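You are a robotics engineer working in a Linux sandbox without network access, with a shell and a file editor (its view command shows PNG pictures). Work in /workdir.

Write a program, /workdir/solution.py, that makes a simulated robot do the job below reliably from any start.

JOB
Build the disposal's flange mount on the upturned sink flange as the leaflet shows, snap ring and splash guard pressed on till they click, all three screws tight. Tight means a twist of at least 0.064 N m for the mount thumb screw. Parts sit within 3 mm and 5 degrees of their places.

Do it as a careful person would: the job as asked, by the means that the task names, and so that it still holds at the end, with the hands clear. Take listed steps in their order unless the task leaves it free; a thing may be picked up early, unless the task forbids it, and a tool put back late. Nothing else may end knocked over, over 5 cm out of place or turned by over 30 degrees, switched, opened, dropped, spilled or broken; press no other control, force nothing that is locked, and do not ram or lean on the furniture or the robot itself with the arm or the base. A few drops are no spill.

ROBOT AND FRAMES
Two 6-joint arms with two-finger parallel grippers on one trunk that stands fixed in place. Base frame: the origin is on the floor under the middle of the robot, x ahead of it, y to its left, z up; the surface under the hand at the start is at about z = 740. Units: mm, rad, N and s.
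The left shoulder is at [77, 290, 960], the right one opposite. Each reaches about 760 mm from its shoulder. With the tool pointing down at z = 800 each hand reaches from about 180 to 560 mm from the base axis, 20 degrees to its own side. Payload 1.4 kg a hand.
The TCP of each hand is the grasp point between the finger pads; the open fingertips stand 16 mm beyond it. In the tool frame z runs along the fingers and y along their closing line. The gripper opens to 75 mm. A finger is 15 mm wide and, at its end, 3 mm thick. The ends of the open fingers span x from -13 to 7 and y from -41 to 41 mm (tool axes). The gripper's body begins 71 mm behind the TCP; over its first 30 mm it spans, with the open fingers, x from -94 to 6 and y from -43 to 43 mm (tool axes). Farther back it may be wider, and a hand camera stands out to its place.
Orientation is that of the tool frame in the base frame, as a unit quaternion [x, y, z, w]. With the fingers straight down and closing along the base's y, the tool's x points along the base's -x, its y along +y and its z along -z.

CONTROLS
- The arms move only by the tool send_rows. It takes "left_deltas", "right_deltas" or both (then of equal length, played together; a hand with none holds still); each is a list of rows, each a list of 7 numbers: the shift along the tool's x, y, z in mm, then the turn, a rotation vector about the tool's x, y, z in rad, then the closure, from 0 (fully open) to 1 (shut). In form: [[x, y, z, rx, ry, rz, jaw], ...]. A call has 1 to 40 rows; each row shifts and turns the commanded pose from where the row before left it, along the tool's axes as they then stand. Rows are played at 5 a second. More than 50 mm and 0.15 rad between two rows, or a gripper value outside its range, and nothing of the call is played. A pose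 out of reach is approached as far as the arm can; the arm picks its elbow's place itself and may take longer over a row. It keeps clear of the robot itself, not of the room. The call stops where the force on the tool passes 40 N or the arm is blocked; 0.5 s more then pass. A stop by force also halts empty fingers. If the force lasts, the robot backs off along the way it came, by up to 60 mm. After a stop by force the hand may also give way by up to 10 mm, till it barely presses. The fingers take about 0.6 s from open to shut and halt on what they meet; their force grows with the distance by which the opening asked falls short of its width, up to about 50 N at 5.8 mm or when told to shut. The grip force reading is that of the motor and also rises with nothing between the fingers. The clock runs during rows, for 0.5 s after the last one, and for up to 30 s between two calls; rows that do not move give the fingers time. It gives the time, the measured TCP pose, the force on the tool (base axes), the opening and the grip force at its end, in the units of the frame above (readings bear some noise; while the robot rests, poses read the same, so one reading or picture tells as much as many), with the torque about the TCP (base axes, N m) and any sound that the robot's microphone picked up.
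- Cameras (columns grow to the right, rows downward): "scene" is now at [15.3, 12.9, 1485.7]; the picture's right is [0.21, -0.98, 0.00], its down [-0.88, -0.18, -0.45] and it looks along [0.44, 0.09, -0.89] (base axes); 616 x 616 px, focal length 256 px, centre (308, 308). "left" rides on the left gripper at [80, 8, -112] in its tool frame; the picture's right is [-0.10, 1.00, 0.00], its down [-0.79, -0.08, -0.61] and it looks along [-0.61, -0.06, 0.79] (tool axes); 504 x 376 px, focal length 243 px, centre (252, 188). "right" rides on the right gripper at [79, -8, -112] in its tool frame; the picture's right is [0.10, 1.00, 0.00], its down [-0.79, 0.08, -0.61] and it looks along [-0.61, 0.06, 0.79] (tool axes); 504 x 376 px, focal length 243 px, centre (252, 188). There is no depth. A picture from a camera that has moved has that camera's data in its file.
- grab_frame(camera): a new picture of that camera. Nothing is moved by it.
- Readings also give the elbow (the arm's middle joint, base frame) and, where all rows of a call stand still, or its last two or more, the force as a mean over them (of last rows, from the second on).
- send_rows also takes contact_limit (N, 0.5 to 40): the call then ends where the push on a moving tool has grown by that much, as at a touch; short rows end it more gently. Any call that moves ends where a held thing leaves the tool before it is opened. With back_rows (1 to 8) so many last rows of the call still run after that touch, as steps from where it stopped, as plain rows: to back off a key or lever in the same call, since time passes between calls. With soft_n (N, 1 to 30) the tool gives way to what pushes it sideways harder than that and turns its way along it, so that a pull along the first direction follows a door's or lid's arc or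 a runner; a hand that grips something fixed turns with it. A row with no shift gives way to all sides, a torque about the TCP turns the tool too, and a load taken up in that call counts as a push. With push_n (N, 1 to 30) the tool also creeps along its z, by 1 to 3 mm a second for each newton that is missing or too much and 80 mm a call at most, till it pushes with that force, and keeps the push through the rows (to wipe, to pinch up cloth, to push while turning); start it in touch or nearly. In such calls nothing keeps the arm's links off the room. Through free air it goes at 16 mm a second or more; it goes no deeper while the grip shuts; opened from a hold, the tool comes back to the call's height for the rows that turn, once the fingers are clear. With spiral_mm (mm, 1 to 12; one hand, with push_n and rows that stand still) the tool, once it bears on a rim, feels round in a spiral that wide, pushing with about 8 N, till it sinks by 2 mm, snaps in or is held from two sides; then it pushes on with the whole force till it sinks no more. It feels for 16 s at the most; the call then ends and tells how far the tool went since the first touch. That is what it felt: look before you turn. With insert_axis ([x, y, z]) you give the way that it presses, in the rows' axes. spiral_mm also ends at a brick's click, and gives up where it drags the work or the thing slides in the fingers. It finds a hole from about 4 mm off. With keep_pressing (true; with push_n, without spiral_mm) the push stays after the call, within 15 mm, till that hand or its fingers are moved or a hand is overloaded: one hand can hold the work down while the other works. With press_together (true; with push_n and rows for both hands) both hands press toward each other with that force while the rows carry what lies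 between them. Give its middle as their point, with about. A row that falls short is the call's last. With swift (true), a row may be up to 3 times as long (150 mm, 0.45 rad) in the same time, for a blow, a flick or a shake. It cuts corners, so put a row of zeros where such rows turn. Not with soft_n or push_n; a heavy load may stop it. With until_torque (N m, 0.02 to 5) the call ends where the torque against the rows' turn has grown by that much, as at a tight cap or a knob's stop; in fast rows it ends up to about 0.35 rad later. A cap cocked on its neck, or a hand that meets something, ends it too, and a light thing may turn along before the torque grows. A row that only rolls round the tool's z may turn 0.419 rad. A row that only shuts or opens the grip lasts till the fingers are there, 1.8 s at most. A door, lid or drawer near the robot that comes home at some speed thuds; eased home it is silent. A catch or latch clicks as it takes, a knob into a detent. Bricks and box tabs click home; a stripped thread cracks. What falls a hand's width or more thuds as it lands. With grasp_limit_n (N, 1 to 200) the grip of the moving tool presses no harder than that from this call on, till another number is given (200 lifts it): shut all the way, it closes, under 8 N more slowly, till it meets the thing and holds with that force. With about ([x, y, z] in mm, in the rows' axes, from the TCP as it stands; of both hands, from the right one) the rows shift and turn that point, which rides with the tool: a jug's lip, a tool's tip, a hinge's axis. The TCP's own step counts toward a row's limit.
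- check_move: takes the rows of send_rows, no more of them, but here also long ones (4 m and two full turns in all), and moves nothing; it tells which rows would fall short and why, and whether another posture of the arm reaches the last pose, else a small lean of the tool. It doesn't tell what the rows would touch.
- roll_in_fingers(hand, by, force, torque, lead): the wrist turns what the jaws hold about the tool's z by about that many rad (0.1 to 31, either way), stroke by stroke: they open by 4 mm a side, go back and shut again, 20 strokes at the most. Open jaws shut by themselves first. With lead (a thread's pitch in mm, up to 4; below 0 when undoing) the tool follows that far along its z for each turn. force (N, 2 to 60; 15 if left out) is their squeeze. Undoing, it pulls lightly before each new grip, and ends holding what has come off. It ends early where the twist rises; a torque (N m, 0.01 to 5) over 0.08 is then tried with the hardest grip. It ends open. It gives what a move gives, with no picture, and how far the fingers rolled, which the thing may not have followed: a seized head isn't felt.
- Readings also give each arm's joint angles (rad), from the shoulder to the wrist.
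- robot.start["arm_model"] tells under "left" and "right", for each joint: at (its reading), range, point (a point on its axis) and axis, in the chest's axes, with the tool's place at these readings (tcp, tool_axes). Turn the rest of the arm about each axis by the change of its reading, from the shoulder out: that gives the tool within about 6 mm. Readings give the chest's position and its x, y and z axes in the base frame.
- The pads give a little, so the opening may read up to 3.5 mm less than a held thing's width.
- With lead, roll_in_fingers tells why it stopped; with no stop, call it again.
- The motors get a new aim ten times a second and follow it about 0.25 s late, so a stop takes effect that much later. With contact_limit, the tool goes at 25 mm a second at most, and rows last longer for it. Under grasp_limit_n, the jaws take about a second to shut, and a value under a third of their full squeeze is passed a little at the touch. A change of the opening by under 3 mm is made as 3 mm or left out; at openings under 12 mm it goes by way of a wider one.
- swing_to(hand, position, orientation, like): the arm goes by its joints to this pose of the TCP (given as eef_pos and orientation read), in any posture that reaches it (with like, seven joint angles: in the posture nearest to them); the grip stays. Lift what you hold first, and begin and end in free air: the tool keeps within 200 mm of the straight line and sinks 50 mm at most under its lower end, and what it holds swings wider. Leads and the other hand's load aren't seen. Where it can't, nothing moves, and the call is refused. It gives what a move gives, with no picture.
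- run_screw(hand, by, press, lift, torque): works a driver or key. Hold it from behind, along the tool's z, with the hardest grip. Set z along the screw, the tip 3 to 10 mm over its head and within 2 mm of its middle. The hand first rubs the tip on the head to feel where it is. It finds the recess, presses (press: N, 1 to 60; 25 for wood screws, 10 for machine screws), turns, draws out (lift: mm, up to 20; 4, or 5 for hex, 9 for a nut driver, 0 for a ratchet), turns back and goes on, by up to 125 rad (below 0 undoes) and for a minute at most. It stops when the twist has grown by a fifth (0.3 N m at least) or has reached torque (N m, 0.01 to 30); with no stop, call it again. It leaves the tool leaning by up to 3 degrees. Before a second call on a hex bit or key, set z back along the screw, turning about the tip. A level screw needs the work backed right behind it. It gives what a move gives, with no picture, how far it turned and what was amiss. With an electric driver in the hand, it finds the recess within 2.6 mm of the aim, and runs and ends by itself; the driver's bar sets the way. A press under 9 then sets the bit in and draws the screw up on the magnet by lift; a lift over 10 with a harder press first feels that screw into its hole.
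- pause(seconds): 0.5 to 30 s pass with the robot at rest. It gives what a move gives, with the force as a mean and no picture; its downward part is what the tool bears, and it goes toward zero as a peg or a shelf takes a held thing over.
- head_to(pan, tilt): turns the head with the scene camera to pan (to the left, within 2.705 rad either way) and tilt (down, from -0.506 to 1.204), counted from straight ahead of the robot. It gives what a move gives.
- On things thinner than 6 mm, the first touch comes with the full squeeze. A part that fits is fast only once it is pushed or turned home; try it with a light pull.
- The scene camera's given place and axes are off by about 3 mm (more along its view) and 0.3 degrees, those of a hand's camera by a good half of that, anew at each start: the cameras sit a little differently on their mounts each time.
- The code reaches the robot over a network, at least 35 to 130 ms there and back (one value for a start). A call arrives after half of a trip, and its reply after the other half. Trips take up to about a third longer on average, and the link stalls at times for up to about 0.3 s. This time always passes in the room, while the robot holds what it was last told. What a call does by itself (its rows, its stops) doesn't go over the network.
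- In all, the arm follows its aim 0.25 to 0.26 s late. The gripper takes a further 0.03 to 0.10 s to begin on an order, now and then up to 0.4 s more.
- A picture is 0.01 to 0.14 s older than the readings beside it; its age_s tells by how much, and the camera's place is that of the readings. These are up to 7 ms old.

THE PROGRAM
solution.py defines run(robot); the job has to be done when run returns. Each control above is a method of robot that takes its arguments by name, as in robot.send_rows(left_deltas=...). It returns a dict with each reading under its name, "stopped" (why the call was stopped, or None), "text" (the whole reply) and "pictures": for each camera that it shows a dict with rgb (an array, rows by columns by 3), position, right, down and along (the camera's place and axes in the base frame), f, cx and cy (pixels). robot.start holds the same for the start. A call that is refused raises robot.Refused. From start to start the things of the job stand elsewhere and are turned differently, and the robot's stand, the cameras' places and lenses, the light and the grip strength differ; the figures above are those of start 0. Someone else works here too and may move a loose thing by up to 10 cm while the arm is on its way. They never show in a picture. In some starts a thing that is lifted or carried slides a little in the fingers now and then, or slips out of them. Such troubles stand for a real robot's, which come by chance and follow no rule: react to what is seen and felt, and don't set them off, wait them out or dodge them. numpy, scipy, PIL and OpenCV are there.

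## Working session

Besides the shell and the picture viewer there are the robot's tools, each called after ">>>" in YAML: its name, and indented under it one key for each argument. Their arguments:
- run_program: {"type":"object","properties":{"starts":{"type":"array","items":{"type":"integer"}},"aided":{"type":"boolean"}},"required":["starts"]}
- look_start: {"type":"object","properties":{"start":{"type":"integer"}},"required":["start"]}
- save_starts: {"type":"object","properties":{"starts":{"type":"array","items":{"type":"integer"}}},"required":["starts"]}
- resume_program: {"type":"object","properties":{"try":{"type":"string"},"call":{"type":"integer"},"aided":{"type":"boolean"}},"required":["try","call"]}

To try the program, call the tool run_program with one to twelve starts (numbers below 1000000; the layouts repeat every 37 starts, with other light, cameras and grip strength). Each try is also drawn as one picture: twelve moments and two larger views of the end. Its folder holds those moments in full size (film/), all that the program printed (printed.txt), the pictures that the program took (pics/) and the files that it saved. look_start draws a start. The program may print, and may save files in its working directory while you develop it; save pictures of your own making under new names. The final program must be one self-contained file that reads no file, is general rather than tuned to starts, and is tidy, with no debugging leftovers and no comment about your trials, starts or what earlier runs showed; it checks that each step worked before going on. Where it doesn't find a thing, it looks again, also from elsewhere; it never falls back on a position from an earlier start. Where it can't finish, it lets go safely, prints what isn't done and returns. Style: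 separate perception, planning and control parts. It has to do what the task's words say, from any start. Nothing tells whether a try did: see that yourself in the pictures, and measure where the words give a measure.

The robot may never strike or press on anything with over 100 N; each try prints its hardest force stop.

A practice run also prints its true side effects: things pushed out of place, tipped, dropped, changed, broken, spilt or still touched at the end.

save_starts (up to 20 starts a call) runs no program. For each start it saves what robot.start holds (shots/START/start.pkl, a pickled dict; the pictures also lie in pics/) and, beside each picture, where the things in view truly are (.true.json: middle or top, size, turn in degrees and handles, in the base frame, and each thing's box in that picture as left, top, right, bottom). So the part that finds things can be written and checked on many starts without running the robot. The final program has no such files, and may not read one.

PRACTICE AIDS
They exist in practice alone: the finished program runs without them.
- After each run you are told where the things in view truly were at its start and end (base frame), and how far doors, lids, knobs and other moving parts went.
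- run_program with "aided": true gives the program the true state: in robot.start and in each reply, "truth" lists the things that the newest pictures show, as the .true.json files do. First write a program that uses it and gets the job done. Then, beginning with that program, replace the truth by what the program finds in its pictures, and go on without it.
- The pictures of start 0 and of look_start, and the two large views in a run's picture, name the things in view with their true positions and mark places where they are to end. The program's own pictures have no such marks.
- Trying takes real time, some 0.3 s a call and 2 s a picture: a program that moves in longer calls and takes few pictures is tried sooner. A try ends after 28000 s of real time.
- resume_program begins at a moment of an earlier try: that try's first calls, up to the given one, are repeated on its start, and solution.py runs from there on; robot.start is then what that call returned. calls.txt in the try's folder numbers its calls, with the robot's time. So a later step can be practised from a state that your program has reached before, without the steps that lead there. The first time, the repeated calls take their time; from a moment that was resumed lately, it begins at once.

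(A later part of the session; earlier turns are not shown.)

```bash
cd /workdir; cat dev/x0.py; for i in 9 10 11 12 13; do echo "######## x$i"; cat dev/x$i.py; done
```

```text
def gaze(point, yaw, pitch, dist, side, ang=20, roll=0):
    R = turn(z=yaw * DEG) @ turn(y=-pitch * DEG) @ turn(x=roll * DEG) @ DOWN
    ray = R[:3, :3] @ [-math.sin(ang * DEG), 0, math.cos(ang * DEG)]
    return pose(R, np.array(point) - dist * ray - R[:3, :3] @ [80, 0, -112])
def rough(view, shape, guess, leeway, reach=24, step=12, **k):
    g = np.arange(-reach, reach + 1, step)
    f = max((fit_shape(view, shape, nudged(guess, np.r_[dx, dy, 0, 0, 0, 0]), leeway, (6, 4, 2.5, 1.5), **k) for dx in g for dy in g), key=lambda f: f.support * f.count ** .5)
    return fit_shape(view, shape, f.frame, leeway, (2.5, 1.5, 1, 1), prior=pose(guess, [*f.frame[:2, 3], guess[2, 3]]), **k)
def fingers(h):
    v = h.look(); v.blocked[:] = False
    f = fit_shape(v, finger_shape(h.opening), h.tool, [2, 2, 2, .002, .002, .002], (6, 4, 2.5, 1.5, 1, 1))
    h.calibration.mount = inverse(f.frame) @ v.camera
    LOG(h.side, 'fingers', f.support, offset(inverse(h.tool) @ f.frame, np.eye(4)))
def calibrate(robot, h, start):
    fingers(h)
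    h.grip(0)
    sgn = 1 if h.side == 'left' else -1
    for name, shape, lst in (('upturned sink flange', BOARD, [(0, 10, 330), (-60, 10, 300), (60, 0, 300), (-sgn * 40, 30, 300), (-sgn * 110, 5, 290)]), ('backup ring tray' if sgn > 0 else 'mounting ring tray', TRAY, [(0, 10, 360), (-70, 0, 350), (70, 0, 350)])):
        g = true_frame(truth(start, name)[0])
        for y, p, d in lst:
            T = gaze(g[:3, 3] + [0, 0, 20], y, p, d, h.side)
            if h.margin(T) < .05 or T[0, 3] < 225: LOG('skip', name, y, p); continue
            h.travel(T, 880); v = h.look()
            f = rough(v, shape, g, [30, 30, 15, .06, .06, .1], 20, 20)
            LOG(h.side, name, 'support %.2f' % f.support, f.count, fmt(f.frame))
            if f.support > .55: h.calibration.learn(h.joints, h.way, v.camera, f, TABLE, name); g = h.calibration.places[name]
            save_view(robot, v, 'cal', [(shape, f.frame)])
    LOG(h.calibration.values * np.where(Calibration.SPREAD < .1, 1000, 1))
def park(h): h.travel(pose(DOWN, (290, 330 if h.side == 'left' else -330, 960)), 920)
def checkpoint(robot, L, R, name, **more):
    st = {h.side: {k: v for k, v in h.__dict__.items() if k not in ('robot', 'kinematics', 'calibration')} for h in (L, R)}
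    for h in (L, R): st[h.side]['cal'] = {k: v for k, v in h.calibration.__dict__.items() if k != 'kinematics'}
    pickle.dump(dict(st=st, n=robot.n, start=robot.start, more=more), open(name + '.pkl', 'wb')); LOG('CHECKPOINT', name, 'call', robot.n)
def restore(robot, path):
    d = pickle.load(open(path, 'rb')); robot.start = d['start']; robot.n = d['n']; hs = []
    for side in ('left', 'right'):
        h = Hand(robot, side); h.calibration.__dict__.update(d['st'][side].pop('cal')); h.__dict__.update(d['st'][side]); hs.append(h)
    return (*hs, d['more'])
def pinch(radius, azimuth, tips, flip, x=0):
    return turn(z=azimuth) @ shift(radius, 0, tips + 16) @ turn(z=flip * math.pi / 2) @ DOWN @ shift(-x, 0, 0)
def plan(h, part, seats, grasps):
    best = max(((min(h.margin(part @ g), h.margin(shift(0, 0, 100) @ part @ g), h.margin(s @ g), h.margin(shift(0, 0, 80) @ s @ g)), i, j) for i, g in enumerate(grasps) for j, s in enumerate(seats)))
    LOG('plan', best); return grasps[best[1]], seats[best[2]], best[0]
def tlog(robot, *names):
    for t in robot.truth or []:
        if t['name'] in names: LOG('     truth', t['name'], t['centre'], t['yaw'], t['tilt'], t['foot_top_z'])
def pick(robot, h, name, shape, part, g, opening, tilt=.03, yl=.1, **opt):
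    h.grip(opening)
    h.travel(shift(0, 0, 70) @ part @ g, 880)
    v = h.look(); f = rough(v, shape, part, [20, 20, 5, tilt, tilt, yl], 12); part = f.frame; LOG(name, 'sup %.2f %.2f' % (f.support, f.key_support), fmt(part)); tlog(robot, name); save_view(robot, v, 'pre', [(shape, part)])
    h.move(shift(0, 0, 25) @ part @ g)
    v = h.look(); f = fit_shape(v, shape, part, [4, 4, 3, tilt, tilt, yl]); part = f.frame; LOG(name, 'sup %.2f %.2f' % (f.support, f.key_support), fmt(part)); save_view(robot, v, 'pre2', [(shape, part)])
    h.settle(part @ g, 1.0, run_up=22, tries=3)
    v = h.look(); f = fit_shape(v, shape, part, [4, 4, 3, tilt, tilt, yl]); LOG(name, 'before grip', fmt(f.frame), 'err', offset(h.tool, f.frame @ g))
    h.grip(0, **opt); LOG('opening', h.opening, 'grip', h.reply[h.side + '_gripper_force'], 'f', h.force)
    h.move(shift(0, 0, 60) @ h.tool, 10); LOG('lifted opening', h.opening, 'f', h.force)
    return held(robot, h, name, shape, inverse(g))
def inhand(v, h, shape, rel, others=()):
    tip = h.tool @ shift(0, 0, 11); base = shift(0, 0, -11) @ rel
    fs = [fit_shape(v, shape, tip @ turn(*(np.array(a) * .08)) @ base, [4, 4, 4, .08, .08, .08], (4, 2.5, 1.5, 1), others) for a in itertools.product((0, -1, 1), repeat=3)]
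    f = max(fs, key=lambda f: f.support * f.count ** .5)
    return fit_shape(v, shape, f.frame, [4, 4, 4, .08, .08, .08], (1.5, 1, 1), others)
def held(robot, h, name, shape, rel):
    v = h.look(); f = inhand(v, h, shape, rel); r = inverse(h.tool) @ f.frame
    LOG(name, 'held sup %.2f %.2f' % (f.support, f.key_support), fmt(f.frame), 'moved', offset(r, rel) * [1, 1, 1, 57, 57, 57]); tlog(robot, name); save_view(robot, v, 'held', [(shape, f.frame)])
    return r
def both(robot, h, name, shape, rel, board, tag='both'):
    v = h.look(); f = inhand(v, h, shape, rel, [(BOARD, board)]); rel2 = inverse(h.tool) @ f.frame
    b = fit_shape(v, BOARD, board, [5, 5, 3, .01, .01, .03], others=[(shape, f.frame)])
    LOG(name, 'sup %.2f %.2f board %.2f %.2f n%d' % (f.support, f.key_support, b.support, b.key_support, b.count), fmt(b.frame), 'rel', fmt(inverse(b.frame) @ f.frame), 'slid', offset(rel2, rel) * [1, 1, 1, 57, 57, 57], 'f', h.force); tlog(robot, name, 'upturned sink flange')
    save_view(robot, v, tag, [(shape, f.frame), (BOARD, b.frame, [(shape, f.frame)])])
    return rel2, b.frame
def hover(robot, h, name, shape, rel, board, at, tol=.8):
    h.travel(board @ shift(0, 0, 25) @ at @ inverse(rel), 890)
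    v = h.look(); board = rough(v, BOARD, board, [20, 20, 3, .01, .01, .1], 0, others=[(shape, h.tool @ rel)]).frame
    for k in range(2):
        rel, board = both(robot, h, name, shape, rel, board)
        h.settle(board @ at @ inverse(rel), tol, tries=6, point=rel[:3, 3])
    return both(robot, h, name, shape, rel, board)

def lug(angle, tips=4, x=2.5):
    return turn(z=angle) @ shift(LUG_RING + x, 0, tips + 16) @ DOWN
def untray(h):
    c = h.calibration; c.sightings = [s for s in c.sightings if 'tray' not in s[4]]; c.places = {k: v for k, v in c.places.items() if 'tray' not in k}
    for _ in range(4): c._improve(True)
    LOG(c.values * np.where(Calibration.SPREAD < .1, 1000, 1))
def both(robot, h, name, shape, rel, board, tag='both'):
    v = h.look(); f = inhand(v, h, shape, rel, [(BOARD, board)]); rel2 = inverse(h.tool) @ f.frame
    b = fit_shape(v, BOARD, board, [5, 5, 3, .02, .02, .03], others=[(shape, f.frame)])
    LOG(name, 'sup %.2f %.2f board %.2f %.2f n%d' % (f.support, f.key_support, b.support, b.key_support, b.count), fmt(b.frame), 'rel', fmt(inverse(b.frame) @ f.frame), 'slid', offset(rel2, rel) * [1, 1, 1, 57, 57, 57], 'f', h.force); tlog(robot, name, 'upturned sink flange')
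    save_view(robot, v, tag, [(shape, f.frame), (BOARD, b.frame, [(shape, f.frame)])])
    return rel2, b.frame
def look_board(robot, h, board, *names):
    v = h.look(); b = fit_shape(v, BOARD, board, [5, 5, 3, .02, .02, .03]); LOG('board %.2f %.2f' % (b.support, b.key_support), fmt(b.frame), 'tip', apply(inverse(b.frame) @ h.tool, (6.6, 0, 16)), 'f', h.force); tlog(robot, *names)
    save_view(robot, v, 'look', [(BOARD, b.frame)]); return b.frame
def resync(h):
    q = Rotation.from_matrix(h.reading[:3, :3]).as_quat()
    p = h.reading[:3, 3] + [0, 0, 0]
    h._read(h.robot.swing_to(hand=h.side, position=[float(x) for x in p], orientation=[float(x) for x in q])); h.aim = pose(Rotation.from_quat(q).as_matrix(), p)
    LOG('resync', offset(h.reading, h.aim), h.force)
def push(robot, h, T, n, rows=15):
    h.send([], rows, push_n=n); t = h.reply['text']; LOG('push', n, h.force, [l for l in t.split('\n') if 'mean' in l]); return t
def restore2(robot, path, n, moved):
    now = robot.start; L, R, m = restore(robot, path); robot.n = n
    for h in (L, R):
        h._read(now)
        if h.side in moved: h.aim = h.reading
    return L, R, m
def lean(yaw, pitch, x=1.0, tips=0.0):
    return turn(z=yaw) @ shift(0, 0, tips) @ DOWN @ turn(y=pitch) @ shift(-x, 0, -16)
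def screwfit(robot, h, rel, board, tag='scr'):
    v = h.look(); head = h.tool @ rel @ shift(0, 0, 46)
    S = Shape(); S.rows = SCREW.rows - np.r_[0, 0, 46, np.zeros(11)]; S.posts = [(c, r, b - 46, t - 46, *o) for c, r, b, t, *o in SCREW.posts]; S.solids = [(c, i, o, b - 46, t - 46) for c, i, o, b, t in SCREW.solids]
    f = fit_shape(v, S, head, [1.5, 1.5, .5, .04, .04, .001], (3, 2, 1.5, 1, 1)); fr = f.frame @ shift(0, 0, -46); rel2 = inverse(h.tool) @ fr
    b = fit_shape(v, BOARD, board, [5, 5, 3, .02, .02, .03])
    LOG('screw sup %.2f board %.2f' % (f.support, b.support), 'rel', fmt(inverse(b.frame) @ fr), 'slid', offset(rel2, rel) * [1, 1, 1, 57, 57, 57], 'f', h.force)
    for t in truth({'truth': robot.truth}, 'mount thumb screw'):
        if t['centre'][2] > 790: LOG('     truth', t['centre'], t['yaw'], t['tilt'], t['foot_top_z'])
    save_view(robot, v, tag, [(SCREW, fr), (BOARD, b.frame)]); return rel2, b.frame
######## x9
def run(robot):
    robot = Spy(robot); L, R, m = restore(robot, '/workdir/runs/024_start7/in.pkl'); h = R
    board, rel, ring, y = (m[k] for k in ('board', 'rel', 'ring', 'y'))
    at = lambda z: board @ ring @ turn(z=330 * DEG) @ shift(LUG_RING, 0, z) @ turn(z=y) @ inverse(rel)
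    h.move(at(46.5)); h.grip(30); h.move(shift(0, 0, 40) @ h.tool); park(R)
    resync(L); h = L; board = L.calibration.places['upturned sink flange']; h.grip(32)
    tipz = 47.5; pitch = 0
    def G(yaw, z): return pose(place=apply(board @ ring @ turn(z=330 * DEG), (LUG_RING, 0, z + 42.5))) @ lean(yaw, pitch)
    ys = np.arange(-250, 250, 8) * DEG; heading = math.atan2(*(G(0, 0)[:2, 3] - h.kinematics.base[:2])[::-1])
    ys = heading + np.arange(-104, 105, 8) * DEG; ys = [y for y in ys if h.margin(G(y, 50)) > .08][::-1]; LOG(np.array(ys) / DEG)
    h.travel(G(ys[0], 80), 880); board = look_board(robot, h, board); h.move(G(ys[0], tipz), 5); board = look_board(robot, h, board)
    checkpoint(robot, L, R, 'turn', board=board, ring=ring)
    for k in range(15):
        h.grip(0, grasp_limit_n=10); o = h.opening
        for part in (ys[:14], ys[14:]):
            path = []
            for y in part: tipz = max(41, tipz - 8 / 360); path.append(h.joints_for(G(y, tipz)))
            h.follow(path, rest=2); q = h.kinematics.solve(h.aim)
            LOG(k, 'open', o, h.opening, 'err', offset(h.tool, G(y, tipz))[:3], 'f', h.force, 'tq', h.reply['left_wrist_torque'], 'dq', (q - h.joints) * 1000)
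        h.grip(34); h.follow([h.joints_for(G(y, tipz)) for y in ys[::-2]], swift=True)
        v = h.look(); LOG('    ', [(t['centre'], t['yaw'], t['tilt']) for t in robot.truth if t['name'] in ('mount thumb screw', 'mounting ring', 'upturned sink flange') and abs(t['centre'][1]) < 100], 'err', offset(h.tool, G(ys[0], tipz))[:3])
        if k % 6 == 0: save_view(robot, v, 'turn')
    checkpoint(robot, L, R, 'tight', board=board, ring=ring)
######## x10
def run(robot):
    robot = Spy(robot); h = Hand(robot, 'left'); R = Hand(robot, 'right'); park(R)
    G = lambda y: level(380, 100, 850, y * DEG) @ DOWN
    ys = np.arange(70, -131, -8)
    h.travel(G(ys[0]), 880); LOG('aim err', offset(h.reading, h.aim) * [1, 1, 1, 1e3, 1e3, 1e3])
    for mode in ('plain', 'swift', 'exact'):
        for k in range(4):
            if mode == 'exact':
                robot.send_rows(left_deltas=[[0, 0, 0, 0, 0, .4, 0]] * 8); h._read(robot.send_rows(left_deltas=[[0, 0, 0, 0, 0, -.4, 0]] * 8 + [[0] * 7]))
            else:
                h.follow([h.joints_for(G(y)) for y in ys[1:]])
                if mode == 'swift': h.follow([h.joints_for(G(y)) for y in ys[-2::-2]], swift=True)
                else: h.follow([h.joints_for(G(y)) for y in ys[-2::-1]])
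            LOG(mode, k, robot.clock, offset(h.reading, h.aim) * [1, 1, 1, 1e3, 1e3, 1e3], (h.kinematics.solve(h.aim) - h.joints) * 1000)
    resync(h)
    for k in range(2):
        h.follow([h.joints_for(G(y)) for y in ys[1:]]); h.follow([h.joints_for(G(y)) for y in ys[-2::-1]])
        LOG('after', k, robot.clock, offset(h.reading, h.aim) * [1, 1, 1, 1e3, 1e3, 1e3], (h.kinematics.solve(h.aim) - h.joints) * 1000)
######## x11
def run(robot):
    robot = Spy(robot); L, R = Hand(robot, 'left'), Hand(robot, 'right'); park(R); h = L
    fingers(h); h.grip(0); name = 'upturned sink flange'
    g = true_frame(truth(robot.start, name)[0])
    for y, p, d in [(-20, 10, 330), (-70, 25, 300), (20, 25, 300), (-40, 30, 300), (-110, 0, 290), (70, 0, 290)]:
        T = gaze(g[:3, 3] + [0, 0, 20], y, p, d, h.side)
        if h.margin(T) < .05: LOG('skip', y); continue
        h.travel(T, 880); v = h.look(); f = rough(v, BOARD, g, [30, 30, 15, .06, .06, .1], 20, 20); LOG(f.support, fmt(f.frame))
        if f.support > .55: h.calibration.learn(h.joints, h.way, v.camera, f, TABLE, name); g = h.calibration.places[name]
    board = g; h.grip(30)
    G = max((pose(place=g[:3, 3]) @ pinch(40.5, a * DEG, 58, f, 0) for a in range(150, 200, 5) for f in (-1, 1)), key=lambda G: h.margin(shift(0, 0, 40) @ G))
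    LOG(h.margin(shift(0, 0, 40) @ G), fmt(G))
    h.travel(shift(0, 0, 30) @ G, 850); b = look_board(robot, h, board, name); G = b @ inverse(board) @ G; board = b; h.move(G, 8); h.grip(0); LOG(h.opening)
    checkpoint(robot, L, R, 'drag', board=board)
    q0 = h.joints; G = h.tool; K = np.array([80, 80, 80, 10, 10, 10.])
    for k in range(1, 26):
        F = np.array([-1, 0, .3]) * min(k, 13)
        T = shift(-max(0, k - 8) * 6, 0, 0) @ G; q = h.joints_for(T); _, p, a = h.kinematics.forward(q)
        tau = (np.cross(T[:3, 3] - p, F) * a).sum(1) / 1000 * -1 * -1
        tau = (np.cross(a, T[:3, 3] - p) @ F) / 1000
        ok = h.send([h.kinematics.forward(q + tau / K)[0]], 2)
        LOG(k, F, 'lead', offset(h.aim, h.reading) * [1, 1, 1, 57, 57, 57], 'moved', offset(h.tool, G) * [1, 1, 1, 57, 57, 57], 'f', h.force, h.opening)
        if not ok or h.tool[0, 3] < G[0, 3] - 80: break
    h.move(h.tool); h.grip(20); h.move(shift(0, 0, 40) @ h.tool); park(L)
######## x12
def run(robot):
    robot = Spy(robot); L, R, m = restore(robot, '/workdir/runs/027_start7/turn.pkl'); h = L
    board, ring = m['board'], m['ring']
    tipz = 47.5
    def G(yaw, z): return pose(place=apply(board @ ring @ turn(z=330 * DEG), (LUG_RING, 0, z + 39.5))) @ lean(yaw, 0, 0)
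    heading = math.atan2(*(G(0, 0)[:2, 3] - h.kinematics.base[:2])[::-1])
    ys = heading + np.arange(-104, 105, 8) * DEG; ys = [y for y in ys if h.margin(G(y, 50)) > .08][::-1]
    def T(): return [(t['centre'], t['yaw'], t['tilt']) for t in robot.truth if t['name'] in ('mount thumb screw', 'mounting ring') and abs(t['centre'][1]) < 100]
    def state(): return 'tq %s dq %s' % (h.reply['left_wrist_torque'], (h.kinematics.solve(h.aim) - h.joints) * 1000)
    fix = np.zeros(3)
    h.settle(G(ys[0], tipz), .8, run_up=10); h.sag[:] = 0
    def back():
        nonlocal fix
        h.grip(32); h.follow([h.joints_for(shift(*fix) @ G(y, tipz)) for y in ys[::-2] if y > yaw_of(h.tool @ DOWN) + .05 or y == ys[0]], swift=True)
        miss = offset(h.tool, G(ys[0], tipz))[:3]; fix -= .8 * miss; LOG('   back miss', miss, 'fix', fix)
    for k in range(14):
        h.grip(0, grasp_limit_n=15); o = h.opening; e0 = offset(h.tool, G(ys[0], tipz))[:3]
        path = []
        for y in ys[1:]: tipz = max(41.5, tipz - 8 / 360); path.append(h.joints_for(shift(0, 0, fix[2] * .5) @ G(y, tipz)))
        ok = h.follow(path, rest=1, until_torque=.1)[0]
        LOG(k, 't', robot.clock, 'open', o, h.opening, 'grip', h.reply['left_gripper_force'], 'e0', e0, 'err', offset(h.tool, G(y, tipz))[[0, 1, 2, 5]], 'f', h.force, state())
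        if not ok: h.look(); LOG(T()); h.grip(32); resync(h)
        back(); h.look(); LOG('    ', T())
        if not ok and k > 7: break
    checkpoint(robot, L, R, 'stall', board=board, ring=ring)
    for force in (8, 15, 25, 50):
        h.grip(0, grasp_limit_n=force); LOG('force', force, h.opening, h.reply['left_gripper_force'])
        for a in (1, 2, 3, 4, 6, 9, 14, 20, 30, 45):
            h.follow([h.joints_for(shift(0, 0, fix[2] * .5) @ G(ys[0] - a * DEG, tipz))], rest=2); LOG('  ', a, 'yaw %.1f' % ((yaw_of(h.tool @ DOWN) - ys[0]) / DEG), h.opening, state())
        h.look(); LOG('    ', T()); h.grip(32); h.settle(G(ys[0], tipz), .8, run_up=10, tries=3); h.sag[:] = 0; h.look(); LOG('    ', T())
######## x13
def run(robot):
    robot = Spy(robot); L, R, m = restore2(robot, '/workdir/runs/027_start7/turn.pkl', 469, ['left']); h = L
    board, ring = m['board'], m['ring']; h.closure = 1
    def G(yaw): return pose(place=apply(board @ ring @ turn(z=330 * DEG), (LUG_RING, 0, 41 + 39.5))) @ lean(yaw, 0, 0)
    def T():
        h.look(); d = {t['name']: t for t in robot.truth if abs(t['centre'][1]) < 100}
        return d['mount thumb screw']['centre'], d['mounting ring']['yaw'], d['mount thumb screw']['yaw'] - d['mounting ring']['yaw']
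    def state(): return 'tq %s dq6 %.1f f %s open %s grip %s' % (h.reply['left_wrist_torque'][2], (h.kinematics.solve(h.aim) - h.joints)[5] * 1000, np.array(h.reply['left_mean force']), h.opening, h.reply['left_gripper_force'])
    LOG(T()); resync(h); LOG(T()); y = yaw_of(h.tool @ DOWN); fix = np.zeros(3)
    for force in (6, 15, 25, 40, 200):
        LOG('force', force)
        for k in range(7):
            y -= 2.5 * DEG
            h.send([h.kinematics.forward(h.joints_for(shift(*fix) @ G(y)))[0]], 3, grasp_limit_n=force)
            miss = offset(h.tool, G(y)); fix[:2] -= .5 * miss[:2]
            LOG('  ', k, 'miss', miss[:3], 'yaw %.1f' % (miss[5] / DEG), 'fix', fix, state(), T() if k % 2 == 0 else '')
```

```bash
cd /workdir; cat dev/t8.py; ls runs | tail -8; ls start0/pics
```

```text
exec(open('/workdir/dev/lib.py').read())
import json
ORIGIN['backup ring tray']=(0,0,0); ORIGIN['mounting ring tray']=(0,0,0)
for s in (range(int(sys.argv[1]),37,2) if len(sys.argv)==2 else map(int,sys.argv[2:])):
    t0=time.time(); d=pickle.load(open(f'shots/{s}/start.pkl','rb')); th={}
    for c in ('scene','left','right'):
        for t in json.load(open(f'shots/{s}/pics/000_{c}.true.json'))['things']: th[(t['name'],*t['centre'])]=t
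    th=list(th.values()); T=lambda n:[true_frame(t) for t in th if t['name']==n]
    arms=[]
    for side in ('left','right'):
        k=Kinematics(d['arm_model'][side],np.array(d['chest position'])); arms.append(Arm(k,Calibration(k,np.eye(4))))
    board=T('upturned sink flange')[0]
    trays=np.vstack([apply(f,[(x,y,0) for x in range(-125,126,5) for y in range(-165,166,5)])[:,:2] for n in ('backup ring tray','mounting ring tray') for f in T(n)])
    pull=plan_drag(arms,board,trays); board=shift(*pull)@board
    o='%2d pull %d,%d dL %d dR %d'%(s,*pull[:2],arms[0].distance(board[:3,3]),arms[1].distance(board[:3,3])); around=[(BOARD,board)]; ear=0
    def lean_of(g): return -round(math.asin(g[2,0])/DEG)
    for part,n in zip(PARTS,('fiber gasket','backup ring','mounting ring','snap ring','mount thumb screw','splash guard')):
        arm=arms[0 if part in (FIBER_GASKET,BACKUP) else 1]
        if part is THUMB_SCREW:
            S=sorted((T(n)*3)[:3],key=lambda f:f[0,3]) if T(n) else [shift(-65-50*k,0,3)@T('splash guard')[0] for k in (2,1,0)]
            for i,a in enumerate(LUG_ANGLES):
                hole=board@turn(z=a)@shift(LUG_RING,0,47)
                c,g,goal=plan_transfer(arm,part,pose(place=S[i][:3,3]),[(pose(place=hole[:3,3])@turn(z=y),0) for y in part.yaws],[(SCREW,f) for f in S[i+1:] if norm(f-S[i])>9]+[(GUARD,T('splash guard')[0])],around)
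                head=apply(hole,(0,0,34)); l,ys=plan_stroke(min(arms,key=lambda a:a.distance(head)),head,around)
                o+=' | scr %.1f l%s n%d'%(c,lean_of(g) if g is not None else '',len(ys)); around.append((SCREW,hole@shift(0,0,-5.5)))
            w=[plan_sweep(arms[0],board,LUG_RING,9.7,92,a-.3,a,[around[0]]+[x for j,x in enumerate(around[-3:]) if j!=i]) is not None for i,a in enumerate(LUG_ANGLES)]; o+=' sw%d'%sum(w)
            continue
        f=part.shape.folds
        goals=[(board@level(0,0,max(part.lowest,part.seat)+(4 if part in(MOUNTING,SNAP) else 0),y),0 if not f or abs(wrap(y,2*math.pi/f))<.01 else 1+abs(wrap(y,2*math.pi/f))/3) for y in part.yaws]
        c,g,goal=plan_transfer(arm,part,T(n)[0],goals,[(BOARD,board)],around)
        if g is None: o+=' | %s NONE'%n[:3]; continue
        y=wrap(yaw_of(inverse(board)@goal),2*math.pi/max(f,1)) if f else 0
        o+=' | %s %.1f l%d'%(n[:3],c,lean_of(g))+(' y%d'%(y/DEG) if abs(y)>.01 else '')
        if abs(y)>.01 and f==1:
            ok=[plan_sweep(a,board,*((74.2,8,50) if part is FIBER_GASKET else (47,7.2,72.5)),y,0,[(BOARD,board)] if part is FIBER_GASKET else []) is not None for a in arms]; o+=' sw%d%d'%tuple(ok)
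        if part is SNAP: o+=' pr%d'%len(plan_presses(arms[0],board,0))
        around.append((part.shape,board@shift(0,0,part.seat)))
    print(o,'t%.0f'%(time.time()-t0),flush=True)
028_start7
029_start10
030_start10
031_start10
032_start7
033_start7
034_start7
035_start7
000_left.json
000_left.png
000_right.json
000_right.png
000_scene.json
000_scene.png
```

View /workdir/start0/pics/000_scene.png

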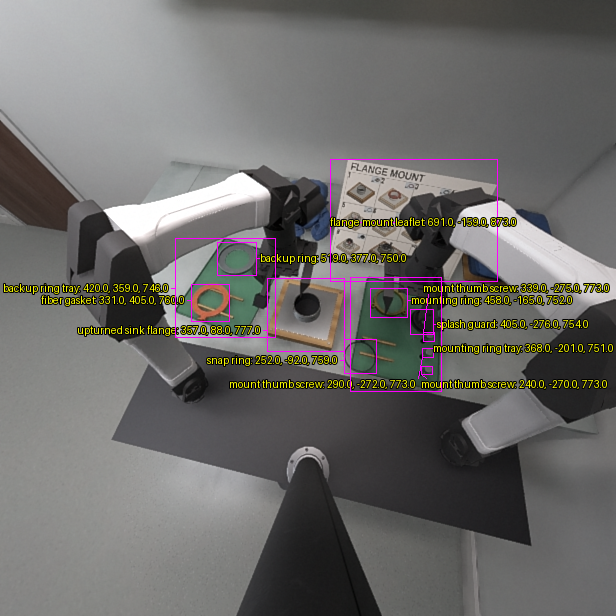

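```bash
cd /workdir; for i in 1 2 3 4 5 6 7 8; do echo "######## x$i"; cat dev/x$i.py; done; cat dev/t5.py
```

```text
######## x1
def run(robot):
    robot = Spy(robot); L, R = Hand(robot, 'left'), Hand(robot, 'right')
    park(R); calibrate(robot, L, robot.start); park(L); calibrate(robot, R, robot.start); park(R)
    checkpoint(robot, L, R, 'cal')
    for h, s in ((L, 1), (R, -1)):
        for x, y, yaw in ((330, 280, 0), (450, 200, 40), (400, 60, -60), (520, 300, -90)):
            T = level(x, s * y, 860, s * yaw * DEG) @ DOWN
            h.travel(T, 880); LOG(h.side, 'travel err', offset(h.tool, T)[:3])
            h.settle(T, 0.01, tries=4)
            for k in range(3):
                T = shift(0, 0, -6) @ T; h.move(T, 3); LOG('  down', offset(h.tool, T)[:3])
        park(h)
######## x2
def run(robot):
    robot = Spy(robot); L, R, _ = restore(robot, '/workdir/runs/010_start7/cal.pkl')
    board = L.calibration.places['upturned sink flange']
    for name, shape, seat, grasps, yaws in (('fiber gasket', GASKET, 32, [pinch(74.3, 0, 5, f, 1) for f in (-1, 1)], [0]), ('backup ring', BACKUP_RING, 35, [pinch(66.6, a * DEG, 4.5, f, 1) for f in (-1, 1) for a in range(0, 360, 30)], np.arange(0, 360, 30) * DEG)):
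        part = true_frame(truth(robot.start, name)[0])
        g, s, m = plan(L, part, [board @ level(0, 0, seat, y) for y in yaws], grasps)
        if m < .05: g, s, m = plan(L, part, [board @ level(0, 0, seat, y * DEG) for y in range(0, 360, 30)], grasps)
        yaw = yaw_of(inverse(board) @ s)
        rel = pick(robot, L, name, shape, part, g, 22)
        rel, board = hover(robot, L, name, shape, rel, board, level(0, 0, 77, yaw))
        checkpoint(robot, L, R, 'hover' + name[0], rel=rel, board=board, yaw=yaw)
        for z in (71, 65, 50, seat + 1):
            L.move(board @ level(0, 0, z, yaw) @ inverse(rel), 3, contact_limit=6)
            rel, board = both(robot, L, name, shape, rel, board, 'down')
        L.grip(12); L.move(shift(0, 0, 70) @ L.tool, 10)
        both(robot, L, name, shape, inverse(L.tool) @ board @ level(0, 0, seat, yaw), board, 'done')
    park(L)
    checkpoint(robot, L, R, 'two', board=board)
######## x3
def run(robot):
    robot = Spy(robot); L, R, _ = restore(robot, '/workdir/runs/011_start7/two.pkl')
    board = R.calibration.places['upturned sink flange']
    name, shape, seat = 'mounting ring', MOUNTING_RING, 40
    grasps = [lug(a) for a in LUG_ANGLES]
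    part = true_frame(truth(robot.start, name)[0])
    g, s, m = plan(R, part, [board @ level(0, 0, seat, y * DEG) for y in (0, 120, 240)], grasps)
    yaw = yaw_of(inverse(board) @ s)
    rel = pick(robot, R, name, shape, part, g, 28)
    rel, board = hover(robot, R, name, shape, rel, board, level(0, 0, 78, yaw))
    for z in (71, 65, 50, seat):
        R.move(board @ level(0, 0, z, yaw) @ inverse(rel), 3, contact_limit=8)
        rel, board = both(robot, R, name, shape, rel, board, 'down')
    R.grip(22); R.move(shift(0, 0, 70) @ R.tool, 10)
    both(robot, R, name, shape, inverse(R.tool) @ board @ level(0, 0, seat, yaw), board, 'done')
    checkpoint(robot, L, R, 'three', board=board)
    name, shape = 'snap ring', SNAP_RING
    grasps = [shift(46.6 + 3, 0, 5 + 16) @ DOWN]
    part = true_frame(truth(robot.start, name)[0])
    g, s, m = plan(R, part, [board @ level(0, 0, 55, y * DEG) for y in range(0, 360, 30)], grasps)
    yaw = yaw_of(inverse(board) @ s)
    rel = pick(robot, R, name, shape, part, g, 28, tilt=.1)
    rel, board = hover(robot, R, name, shape, rel, board, level(0, 0, 78, yaw))
    checkpoint(robot, L, R, 'hovers', rel=rel, board=board, yaw=yaw)
    for z in (72, 67, 62, 57, 52):
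        R.move(board @ level(0, 0, z, yaw) @ inverse(rel), 3, contact_limit=8)
        rel, board = both(robot, R, name, shape, rel, board, 'down')
######## x4
def untray(h):
    c = h.calibration; c.sightings = [s for s in c.sightings if 'tray' not in s[4]]; c.places = {k: v for k, v in c.places.items() if 'tray' not in k}
    for _ in range(4): c._improve(True)
    LOG(c.values * np.where(Calibration.SPREAD < .1, 1000, 1))
def both(robot, h, name, shape, rel, board, tag='both'):
    v = h.look(); f = inhand(v, h, shape, rel, [(BOARD, board)]); rel2 = inverse(h.tool) @ f.frame
    b = fit_shape(v, BOARD, board, [5, 5, 3, .02, .02, .03], others=[(shape, f.frame)])
    LOG(name, 'sup %.2f %.2f board %.2f %.2f n%d' % (f.support, f.key_support, b.support, b.key_support, b.count), fmt(b.frame), 'rel', fmt(inverse(b.frame) @ f.frame), 'slid', offset(rel2, rel) * [1, 1, 1, 57, 57, 57], 'f', h.force); tlog(robot, name, 'upturned sink flange')
    save_view(robot, v, tag, [(shape, f.frame), (BOARD, b.frame, [(shape, f.frame)])])
    return rel2, b.frame
def run(robot):
    robot = Spy(robot); L, R, _ = restore(robot, '/workdir/runs/011_start7/two.pkl'); untray(R); untray(L)
    board = R.calibration.places['upturned sink flange']
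    name, shape, seat = 'mounting ring', MOUNTING_RING, 40
    grasps = [pinch(46.6, a + d * DEG, 7, f, 1) for a in LUG_ANGLES for d in (35, 60, 85) for f in (-1, 1)]
    part = true_frame(truth(robot.start, name)[0])
    g, s, m = plan(R, part, [board @ level(0, 0, seat, y * DEG) for y in (0, 120, 240)], grasps)
    yaw = yaw_of(inverse(board) @ s)
    rel = pick(robot, R, name, shape, part, g, 26)
    rel, board = hover(robot, R, name, shape, rel, board, level(0, 0, 78, yaw))
    for z in (72, 68):
        R.move(board @ level(0, 0, z, yaw) @ inverse(rel), 3, contact_limit=8)
        rel, board = both(robot, R, name, shape, rel, board, 'down')
    R.grip(18); R.move(shift(0, 0, 70) @ R.tool, 10)
    both(robot, R, name, shape, inverse(R.tool) @ board @ level(0, 0, seat, yaw), board, 'done')
    checkpoint(robot, L, R, 'three', board=board)
    name, shape = 'snap ring', SNAP_RING
    grasps = [pinch(46.6, 0, 6, f, 1) for f in (-1, 1)]
    part = true_frame(truth(robot.start, name)[0])
    g, s, m = plan(R, part, [board @ level(0, 0, 55, y * DEG) for y in range(0, 360, 30)], grasps)
    yaw = yaw_of(inverse(board) @ s)
    rel = pick(robot, R, name, shape, part, g, 22, tilt=.1)
    rel, board = hover(robot, R, name, shape, rel, board, level(0, 0, 78, yaw))
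    checkpoint(robot, L, R, 'hovers', rel=rel, board=board, yaw=yaw)
    for z in (72, 68, 64):
        R.move(board @ level(0, 0, z, yaw) @ inverse(rel), 3, contact_limit=8)
        rel, board = both(robot, R, name, shape, rel, board, 'down')
    R.grip(10); R.move(shift(0, 0, 70) @ R.tool, 10)
    both(robot, R, name, shape, inverse(R.tool) @ board @ level(0, 0, 55, yaw), board, 'done')
    checkpoint(robot, L, R, 'four', board=board, yaw=yaw)
######## x5
def run(robot):
    robot = Spy(robot); L, R, m = restore(robot, '/workdir/runs/013_start7/three.pkl'); board = m['board']
    name, shape = 'snap ring', SNAP_RING
    grasps = [pinch(46.6, 0, 7, f, 1) for f in (-1, 1)]
    part = true_frame(truth(robot.start, name)[0])
    g, s, m = plan(R, part, [board @ level(0, 0, 55, y * DEG) for y in range(0, 360, 30)], grasps)
    yaw = yaw_of(inverse(board) @ s)
    rel = pick(robot, R, name, shape, part, g, 22, tilt=.1, yl=.002)
    rel, board = hover(robot, R, name, shape, rel, board, level(0, 0, 78, yaw))
    checkpoint(robot, L, R, 'hovers', rel=rel, board=board, yaw=yaw)
    for z in (72, 68):
        R.move(board @ level(0, 0, z, yaw) @ inverse(rel), 3, contact_limit=8)
        rel, board = both(robot, R, name, shape, rel, board, 'down')
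    R.grip(10); R.move(shift(0, 0, 70) @ R.tool, 10)
    both(robot, R, name, shape, inverse(R.tool) @ board @ level(0, 0, 55, yaw), board, 'done')
    checkpoint(robot, L, R, 'four', board=board, yaw=yaw)
######## x6
def run(robot):
    robot = Spy(robot); L, R, m = restore(robot, '/workdir/runs/014_start7/four.pkl'); board = L.calibration.places['upturned sink flange']
    park(R); h = L
    h.grip(75); LOG(h.opening)
    P = lambda az, z: board @ turn(z=az * DEG) @ shift(20.0 + 6.6, 0, z + 16) @ DOWN
    az = max((a for a in range(0, 360, 10) if min(abs(wrap((a + s * 60 + 65) * DEG)) for s in (-1, 1)) > .5), key=lambda a: min(h.margin(P(a, 60)), h.margin(P(a, 110)))); LOG('az', az)
    T = lambda z: P(az, z)
    h.travel(T(95), 860); board = look_board(robot, h, board)
    h.settle(T(78), .7); board = look_board(robot, h, board)
    h.settle(T(78), .7); board = look_board(robot, h, board)
    for z in (66, 62, 59, 56, 53, 50, 46, 42, 38, 34, 30, 26, 22):
        h.move(T(z), 3, rest=2); t = h.reply['text']; look_board(robot, h, board, 'snap ring')
        if 'click' in t or h.force[2] > 32: break
    h.move(T(100)); look_board(robot, h, board, 'snap ring')
    checkpoint(robot, L, R, 'five', board=board)
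######## x7
def run(robot):
    robot = Spy(robot); L, R, m = restore(robot, '/workdir/runs/019_start7/touch.pkl'); board = m['board']; h = L
    T = lambda z: board @ shift(18.5 + 6.6, 0, z + 16) @ DOWN
    h.move(T(66), 3); h.move(T(58), 3); look_board(robot, h, board, 'snap ring')
    A = h.aim; rec = []
    for k in range(1, 40):
        ok = h.send([shift(0, 0, -4 * k) @ A], 3)
        qa = h.kinematics.solve(shift(0, 0, -4 * k) @ A); _, p, a = h.kinematics.forward(h.joints)
        F = np.array(h.reply['left_mean force']); tau = (np.cross(h.reading[:3, 3] - p, F) * a).sum(1) + a @ h.reply['left_wrist_torque']
        LOG(k * 4, F, 'dq', (h.joints - qa) * 1000, 'tau', tau, 'K', tau / (h.joints - qa))
        if not ok or F[2] > 39: break
    look_board(robot, h, board, 'snap ring')
######## x8
def run(robot):
    robot = Spy(robot); L, R, m = restore2(robot, '/workdir/runs/019_start7/touch.pkl', 340, ['left'])
    L.move(shift(0, 0, 50) @ L.tool); park(L); h = R
    board = R.calibration.places['upturned sink flange']
    part = true_frame(truth(robot.start, 'mount thumb screw')[2]); part = pose(place=part[:3, 3])
    h.grip(32); g = lean(-20 * DEG, 0, 1, 42.5)
    h.travel(shift(0, 0, 60) @ part @ g, 880)
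    lee = [15, 15, 1, .003, .003, .001]
    for dz in (25, None):
        v = h.look(); f = rough(v, SCREW_IN_SLEEVE, part, lee, 12 if dz else 0, 4); part = f.frame; LOG('screw', f.support, f.key_support, fmt(part)); save_view(robot, v, 'pre', [(SCREW_IN_SLEEVE, part)])
        if dz: h.move(shift(0, 0, dz) @ part @ g)
    h.settle(part @ g, .8, run_up=18)
    v = h.look(); f = fit_shape(v, SCREW_IN_SLEEVE, part, lee); save_view(robot, v, 'pre', [(SCREW_IN_SLEEVE, f.frame)]); rel = inverse(h.tool) @ f.frame; LOG(offset(rel, inverse(g)))
    h.grip(0); LOG(h.opening)
    h.move(shift(0, 0, 30) @ h.tool, 4); h.move(shift(0, 0, 50) @ h.tool)
    rel, _ = screwfit(robot, h, rel, board)
    # hole 210 deg
    hole = lambda z, a=210: turn(z=a * DEG) @ shift(LUG_RING, 0, z)
    yaws = [y for y in np.arange(0, 360, 10) * DEG if abs(wrap(y)) > 100 * DEG or 1]
    y = max(yaws, key=lambda y: min(h.margin(board @ hole(z, 330) @ turn(z=y) @ inverse(rel)) for z in (55, 90)))
    at = lambda z: board @ hole(z, 330) @ turn(z=y) @ inverse(rel); LOG('yaw', y / DEG, h.margin(at(90)))
    h.travel(at(85), 890)
    v = h.look(); board = rough(v, BOARD, board, [20, 20, 3, .02, .02, .1], 0).frame
    mr = fit_shape(v, MOUNTING_RING, board @ shift(0, 0, 40), [1, 1, .3, .002, .002, .05], others=[(BOARD, board)]); LOG('ring', mr.support, mr.key_support, fmt(inverse(board) @ mr.frame)); save_view(robot, v, 'ring', [(MOUNTING_RING, mr.frame, [(BOARD, board)])])
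    ring = inverse(board) @ mr.frame; ring = level(*ring[:2, 3], 0, yaw_of(ring))
    at = lambda z: board @ ring @ hole(z, 330) @ turn(z=y) @ inverse(rel); LOG('hole', (ring @ hole(56, 330))[:3, 3])
    for k in range(2):
        rel, board = screwfit(robot, h, rel, board); h.settle(at(59), .5, point=rel[:3, 3])
    rel, board = screwfit(robot, h, rel, board)
    checkpoint(robot, L, R, 'hover', board=board, rel=rel, ring=ring, y=y)
    for z in (56, 53, 50, 47, 44, 41):
        h.move(at(z), 3, rest=2); rel, board = screwfit(robot, h, rel, board)
        if h.force[2] > 4: break
    checkpoint(robot, L, R, 'in', board=board, rel=rel, ring=ring, y=y)
    h.move(at(z + 6)); h.grip(30); screwfit(robot, h, rel, board); h.move(shift(0, 0, 30) @ h.tool); screwfit(robot, h, inverse(h.tool) @ board @ ring @ hole(52, 330), board)
exec(open('/workdir/dev/lib.py').read())
for run in ('009_start7','009_start17'):
  for n,name,S in (('gasket','fiber gasket',GASKET),('snap','snap ring',SNAP_RING),('mount','mounting ring',MOUNTING_RING),):
    out=[]
    for f in sorted(glob.glob(f'runs/{run}/{n}0*.pkl')):
        d=load(f); v=rawview(d['pic'],d['side'],d['w']); T=truth(d,name)
        if not T: continue
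        g=true_frame(T[0]); g0=pose(place=g[:3,3])
        fs=search(v,S,g0,60,[10,10,8,.1,.1,.001])
        if not fs: out.append('none'); continue
        fr=fs[0].frame
        if S is GUARD: p=slit_profile(fs[0]); per=45
        else: p=mark_profile(fs[0]); per=360//S.folds
        k=p.argmax(); far=np.abs(wrap((np.arange(360)-k)*DEG,per*DEG))>(10 if S is GUARD else 20)*DEG
        e=wrap(yaw_of(fr)+k*DEG-yaw_of(g),per*DEG)/DEG
        if S is not GUARD:
            f2=fit_shape(v,S,fr@turn(z=k*DEG),[5,5,5,.1,.1,.08],(2.5,1.5,1,1)); e2=wrap(yaw_of(f2.frame)-yaw_of(g),per*DEG)/DEG
        else: e2=0
        out.append('%.2f d%.0f e%.0f/%.0f %.2f/%.2f'%(fs[0].merit,norm(v.eye-fr[:3,3]),e,e2,p[k],p[far].max()))
    print(run,n); print('   '+'\n   '.join(' | '.join(out[i:i+5]) for i in range(0,len(out),5)))
```

```bash
cd /workdir; for r in runs/0{1,2,3}*; do echo $r $(ls $r | wc -l) $(ls $r/*.pkl 2>/dev/null | xargs -n1 basename 2>/dev/null| head -8); done; cat runs/033_start7/out.txt | head -80
```

```text
runs/010_start7 23 cal.pkl
runs/011_start7 32 hoverb.pkl hoverf.pkl two.pkl
runs/012_start7 19 three.pkl
runs/013_start7 29 four.pkl hovers.pkl three.pkl
runs/014_start7 18 four.pkl hovers.pkl
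runs/015_start7 21 five.pkl
runs/016_start7 7
runs/017_start7 25 five.pkl
runs/018_start7 14 five.pkl
runs/019_start7 20 five.pkl touch.pkl
runs/020_start7 7
runs/021_start7 7
runs/022_start7 21
runs/023_start7 9
runs/024_start7 25 hover.pkl in.pkl
runs/025_start7 20
runs/026_start7 14 tight.pkl turn.pkl
runs/027_start7 14 tight.pkl turn.pkl
runs/028_start7 7
runs/029_start10 7
runs/030_start10 22
runs/031_start10 9 drag.pkl
runs/032_start7 8 stall.pkl
runs/033_start7 7
runs/034_start7 7
runs/035_start7 8 body.pkl
([343.0, -22.0, 807.0], -85.0, -34.0)
resync [-0.1 -0.4  0.  -0.   0.  -0. ] [ 0.1 -0.6 -1.1]
([343.0, -22.0, 807.0], -85.0, -34.0)
force 6
   0 miss [-2.96 -0.11 -0.84] yaw 1.0 fix [1.48 0.06 0.  ] tq 0.08 dq6 -15.9 f [ 0.87 -1.81  1.03] open 19.0 grip 9.9 ([343.0, -22.0, 807.0], -86.0, -35.0)
   1 miss [-3.08 -0.39 -0.91] yaw 1.3 fix [3.02 0.25 0.  ] tq 0.13 dq6 -21.7 f [-0.25 -1.08  0.48] open 19.0 grip 9.6 
   2 miss [-2.6   0.04 -0.97] yaw 1.7 fix [4.32 0.23 0.  ] tq 0.11 dq6 -28.1 f [-2.43  0.92 -0.16] open 19.1 grip 10.4 ([343.0, -22.0, 807.0], -87.0, -34.0)
   3 miss [-2.12  0.06 -1.14] yaw 1.4 fix [5.38 0.2  0.  ] tq 0.05 dq6 -24.5 f [-1.32 -0.55 -0.24] open 19.3 grip 7.3 
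   4 miss [-1.95 -0.44 -1.19] yaw 1.4 fix [6.36 0.42 0.  ] tq 0.09 dq6 -26.3 f [-2.2   0.49  0.23] open 19.3 grip 7.1 ([343.0, -21.0, 807.0], -87.0, -34.0)
   5 miss [-2.08 -0.82 -1.14] yaw 0.9 fix [7.4  0.83 0.  ] tq 0.03 dq6 -20.8 f [-1.8  -0.37  0.72] open 19.1 grip 5.6 
   6 miss [-1.99 -1.31 -1.12] yaw 0.8 fix [8.39 1.49 0.  ] tq 0.07 dq6 -20.8 f [-2.89  0.44  0.29] open 19.0 grip 5.6 ([343.0, -21.0, 807.0], -87.0, -34.0)
force 15
   0 miss [-1.7  -1.78 -1.  ] yaw 1.2 fix [9.25 2.38 0.  ] tq 0.12 dq6 -29.2 f [-3.3  -0.51 -0.21] open 18.5 grip 15.3 ([343.0, -21.0, 807.0], -87.0, -34.0)
   1 miss [-1.82 -2.26 -1.15] yaw 1.2 fix [10.16  3.51  0.  ] tq 0.09 dq6 -30.9 f [-1.17 -4.02  1.64] open 18.6 grip 15.1 
   2 miss [-2.03 -2.65 -1.11] yaw 1.1 fix [11.17  4.83  0.  ] tq 0.12 dq6 -32.3 f [-1.06 -3.67  1.28] open 18.7 grip 15.7 ([343.0, -21.0, 807.0], -87.0, -34.0)
   3 miss [-1.84 -3.03 -1.18] yaw 1.4 fix [12.09  6.34  0.  ] tq 0.17 dq6 -40.1 f [-1.59 -3.64  1.69] open 18.7 grip 15.0 
   4 miss [-2.25 -2.58 -1.2 ] yaw 0.9 fix [13.22  7.63  0.  ] tq 0.05 dq6 -32.6 f [-2.85 -3.14  1.64] open 18.5 grip 15.2 ([343.0, -22.0, 807.0], -87.0, -34.0)
   5 miss [-1.95 -3.44 -1.17] yaw 0.6 fix [14.2   9.35  0.  ] tq 0.07 dq6 -30.8 f [-2.91 -3.06  1.28] open 18.0 grip 11.6 
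   6 miss [-1.76 -3.99 -1.13] yaw 0.8 fix [15.07 11.34  0.  ] tq 0.07 dq6 -36.4 f [-2.38 -4.91  2.1 ] open 17.9 grip 11.7 ([343.0, -22.0, 807.0], -86.0, -35.0)
force 25
   0 miss [-1.95 -4.12 -0.97] yaw 0.6 fix [16.05 13.4   0.  ] tq 0.12 dq6 -33.3 f [-3.35 -5.19  1.65] open 17.2 grip 23.6 ([344.0, -22.0, 807.0], -86.0, -34.0)
   1 miss [-2.15 -4.39 -0.82] yaw 1.1 fix [17.13 15.6   0.  ] tq 0.12 dq6 -45.6 f [-2.91 -6.06  2.16] open 16.9 grip 22.6 
   [498 t=724 send_rows {'grasp_limit_n': 25}] stopped in row 4 (left hand): the held thing left the tool; the commanded pose is now the measured one ['stopped in row 4 (left hand): the held thing left the tool; the commanded pose is now the measured one']
   2 miss [ -0.21 -14.87  -1.64] yaw -0.7 fix [17.23 23.03  0.  ] tq 0.0 dq6 0.0 f [-2.33 -5.99  1.02] open 0.0 grip 46.0 ([348.0, -24.0, 807.0], -82.0, -34.0)
   3 miss [  3.2  -10.19  -1.66] yaw -0.8 fix [15.63 28.12  0.  ] tq 0.07 dq6 -24.7 f [-2.41 -8.18  1.52] open 0.0 grip 45.9 
   4 miss [  2.85 -10.07  -1.22] yaw -1.0 fix [14.2  33.16  0.  ] tq 0.06 dq6 -25.8 f [-2.48 -9.51  1.23] open 0.0 grip 46.1 ([348.0, -24.0, 807.0], -81.0, -35.0)
   5 miss [ 2.63 -9.8  -1.13] yaw -1.3 fix [12.89 38.06  0.  ] tq 0.06 dq6 -25.6 f [-2.69 -9.79  2.04] open 0.0 grip 45.7 
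   6 miss [ 2.39 -9.78 -0.81] yaw -1.8 fix [11.69 42.95  0.  ] tq 0.05 dq6 -22.5 f [ -2.62 -10.62   1.13] open 0.0 grip 46.0 ([348.0, -24.0, 807.0], -81.0, -35.0)
force 40
   0 miss [ 2.07 -9.4  -0.62] yaw -2.0 fix [10.66 47.65  0.  ] tq 0.1 dq6 -23.5 f [ -2.37 -10.96   0.76] open 0.0 grip 46.4 ([348.0, -24.0, 807.0], -81.0, -35.0)
   1 miss [ 1.85 -8.69 -0.52] yaw -2.9 fix [ 9.74 52.    0.  ] tq 0.06 dq6 -12.5 f [ -3.2  -11.75   0.97] open 0.0 grip 46.1 
   2 miss [ 1.62 -8.26 -0.23] yaw -3.3 fix [ 8.93 56.13  0.  ] tq 0.04 dq6 -8.4 f [ -2.85 -12.49   0.2 ] open 0.0 grip 46.2 ([348.0, -24.0, 807.0], -81.0, -35.0)
   3 miss [ 1.31 -7.98 -0.07] yaw -3.7 fix [ 8.27 60.12  0.  ] tq 0.05 dq6 -6.9 f [ -3.63 -12.23  -0.06] open 0.0 grip 46.0 
   4 miss [ 1.21 -7.4   0.59] yaw -4.3 fix [ 7.66 63.82  0.  ] tq 0.05 dq6 0.7 f [ -3.33 -13.7   -0.52] open 0.0 grip 46.0 ([348.0, -24.0, 807.0], -81.0, -35.0)
   5 miss [ 1.01 -7.    0.75] yaw -4.9 fix [ 7.16 67.32  0.  ] tq 0.04 dq6 8.3 f [ -4.16 -13.27  -1.3 ] open 0.0 grip 46.0 
   6 miss [ 0.4  -6.81  0.6 ] yaw -5.1 fix [ 6.96 70.73  0.  ] tq 0.04 dq6 6.4 f [ -3.79 -14.47  -1.12] open 0.0 grip 45.4 ([348.0, -24.0, 807.0], -81.0, -35.0)
force 200
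   0 miss [ 0.21 -6.54  0.63] yaw -5.4 fix [ 6.85 74.    0.  ] tq 0.02 dq6 7.1 f [ -4.24 -14.82  -0.94] open 0.0 grip 46.1 ([348.0, -24.0, 807.0], -81.0, -35.0)
   1 miss [ 0.12 -6.05  0.57] yaw -5.8 fix [ 6.8  77.02  0.  ] tq 0.03 dq6 10.3 f [ -4.53 -14.68  -2.21] open 0.0 grip 45.5 
   2 miss [-0.06 -5.45  0.7 ] yaw -6.8 fix [ 6.83 79.75  0.  ] tq 0.04 dq6 24.9 f [ -3.57 -15.81  -2.58] open 0.0 grip 46.1 ([348.0, -23.0, 808.0], -81.0, -34.0)
   3 miss [-0.13 -4.9   1.  ] yaw -6.7 fix [ 6.89 82.2   0.  ] tq 0.03 dq6 22.6 f [ -3.54 -15.64  -2.17] open 0.0 grip 46.0 
   4 miss [1.28 2.55 1.37] yaw -6.3 fix [ 6.25 80.92  0.  ] tq 0.01 dq6 25.9 f [ -3.84 -14.41  -1.31] open 0.0 grip 46.3 ([350.0, -15.0, 807.0], -81.0, -35.0)
   5 miss [0.94 2.44 1.37] yaw -5.9 fix [ 5.78 79.7   0.  ] tq -0.02 dq6 23.0 f [ -3.79 -13.89  -1.89] open 0.0 grip 45.6 
   6 miss [0.45 2.47 1.4 ] yaw -6.0 fix [ 5.56 78.47  0.  ] tq 0.04 dq6 25.7 f [ -2.78 -13.5   -2.2 ] open 0.0 grip 46.0 ([350.0, -15.0, 807.0], -81.0, -34.0)
```

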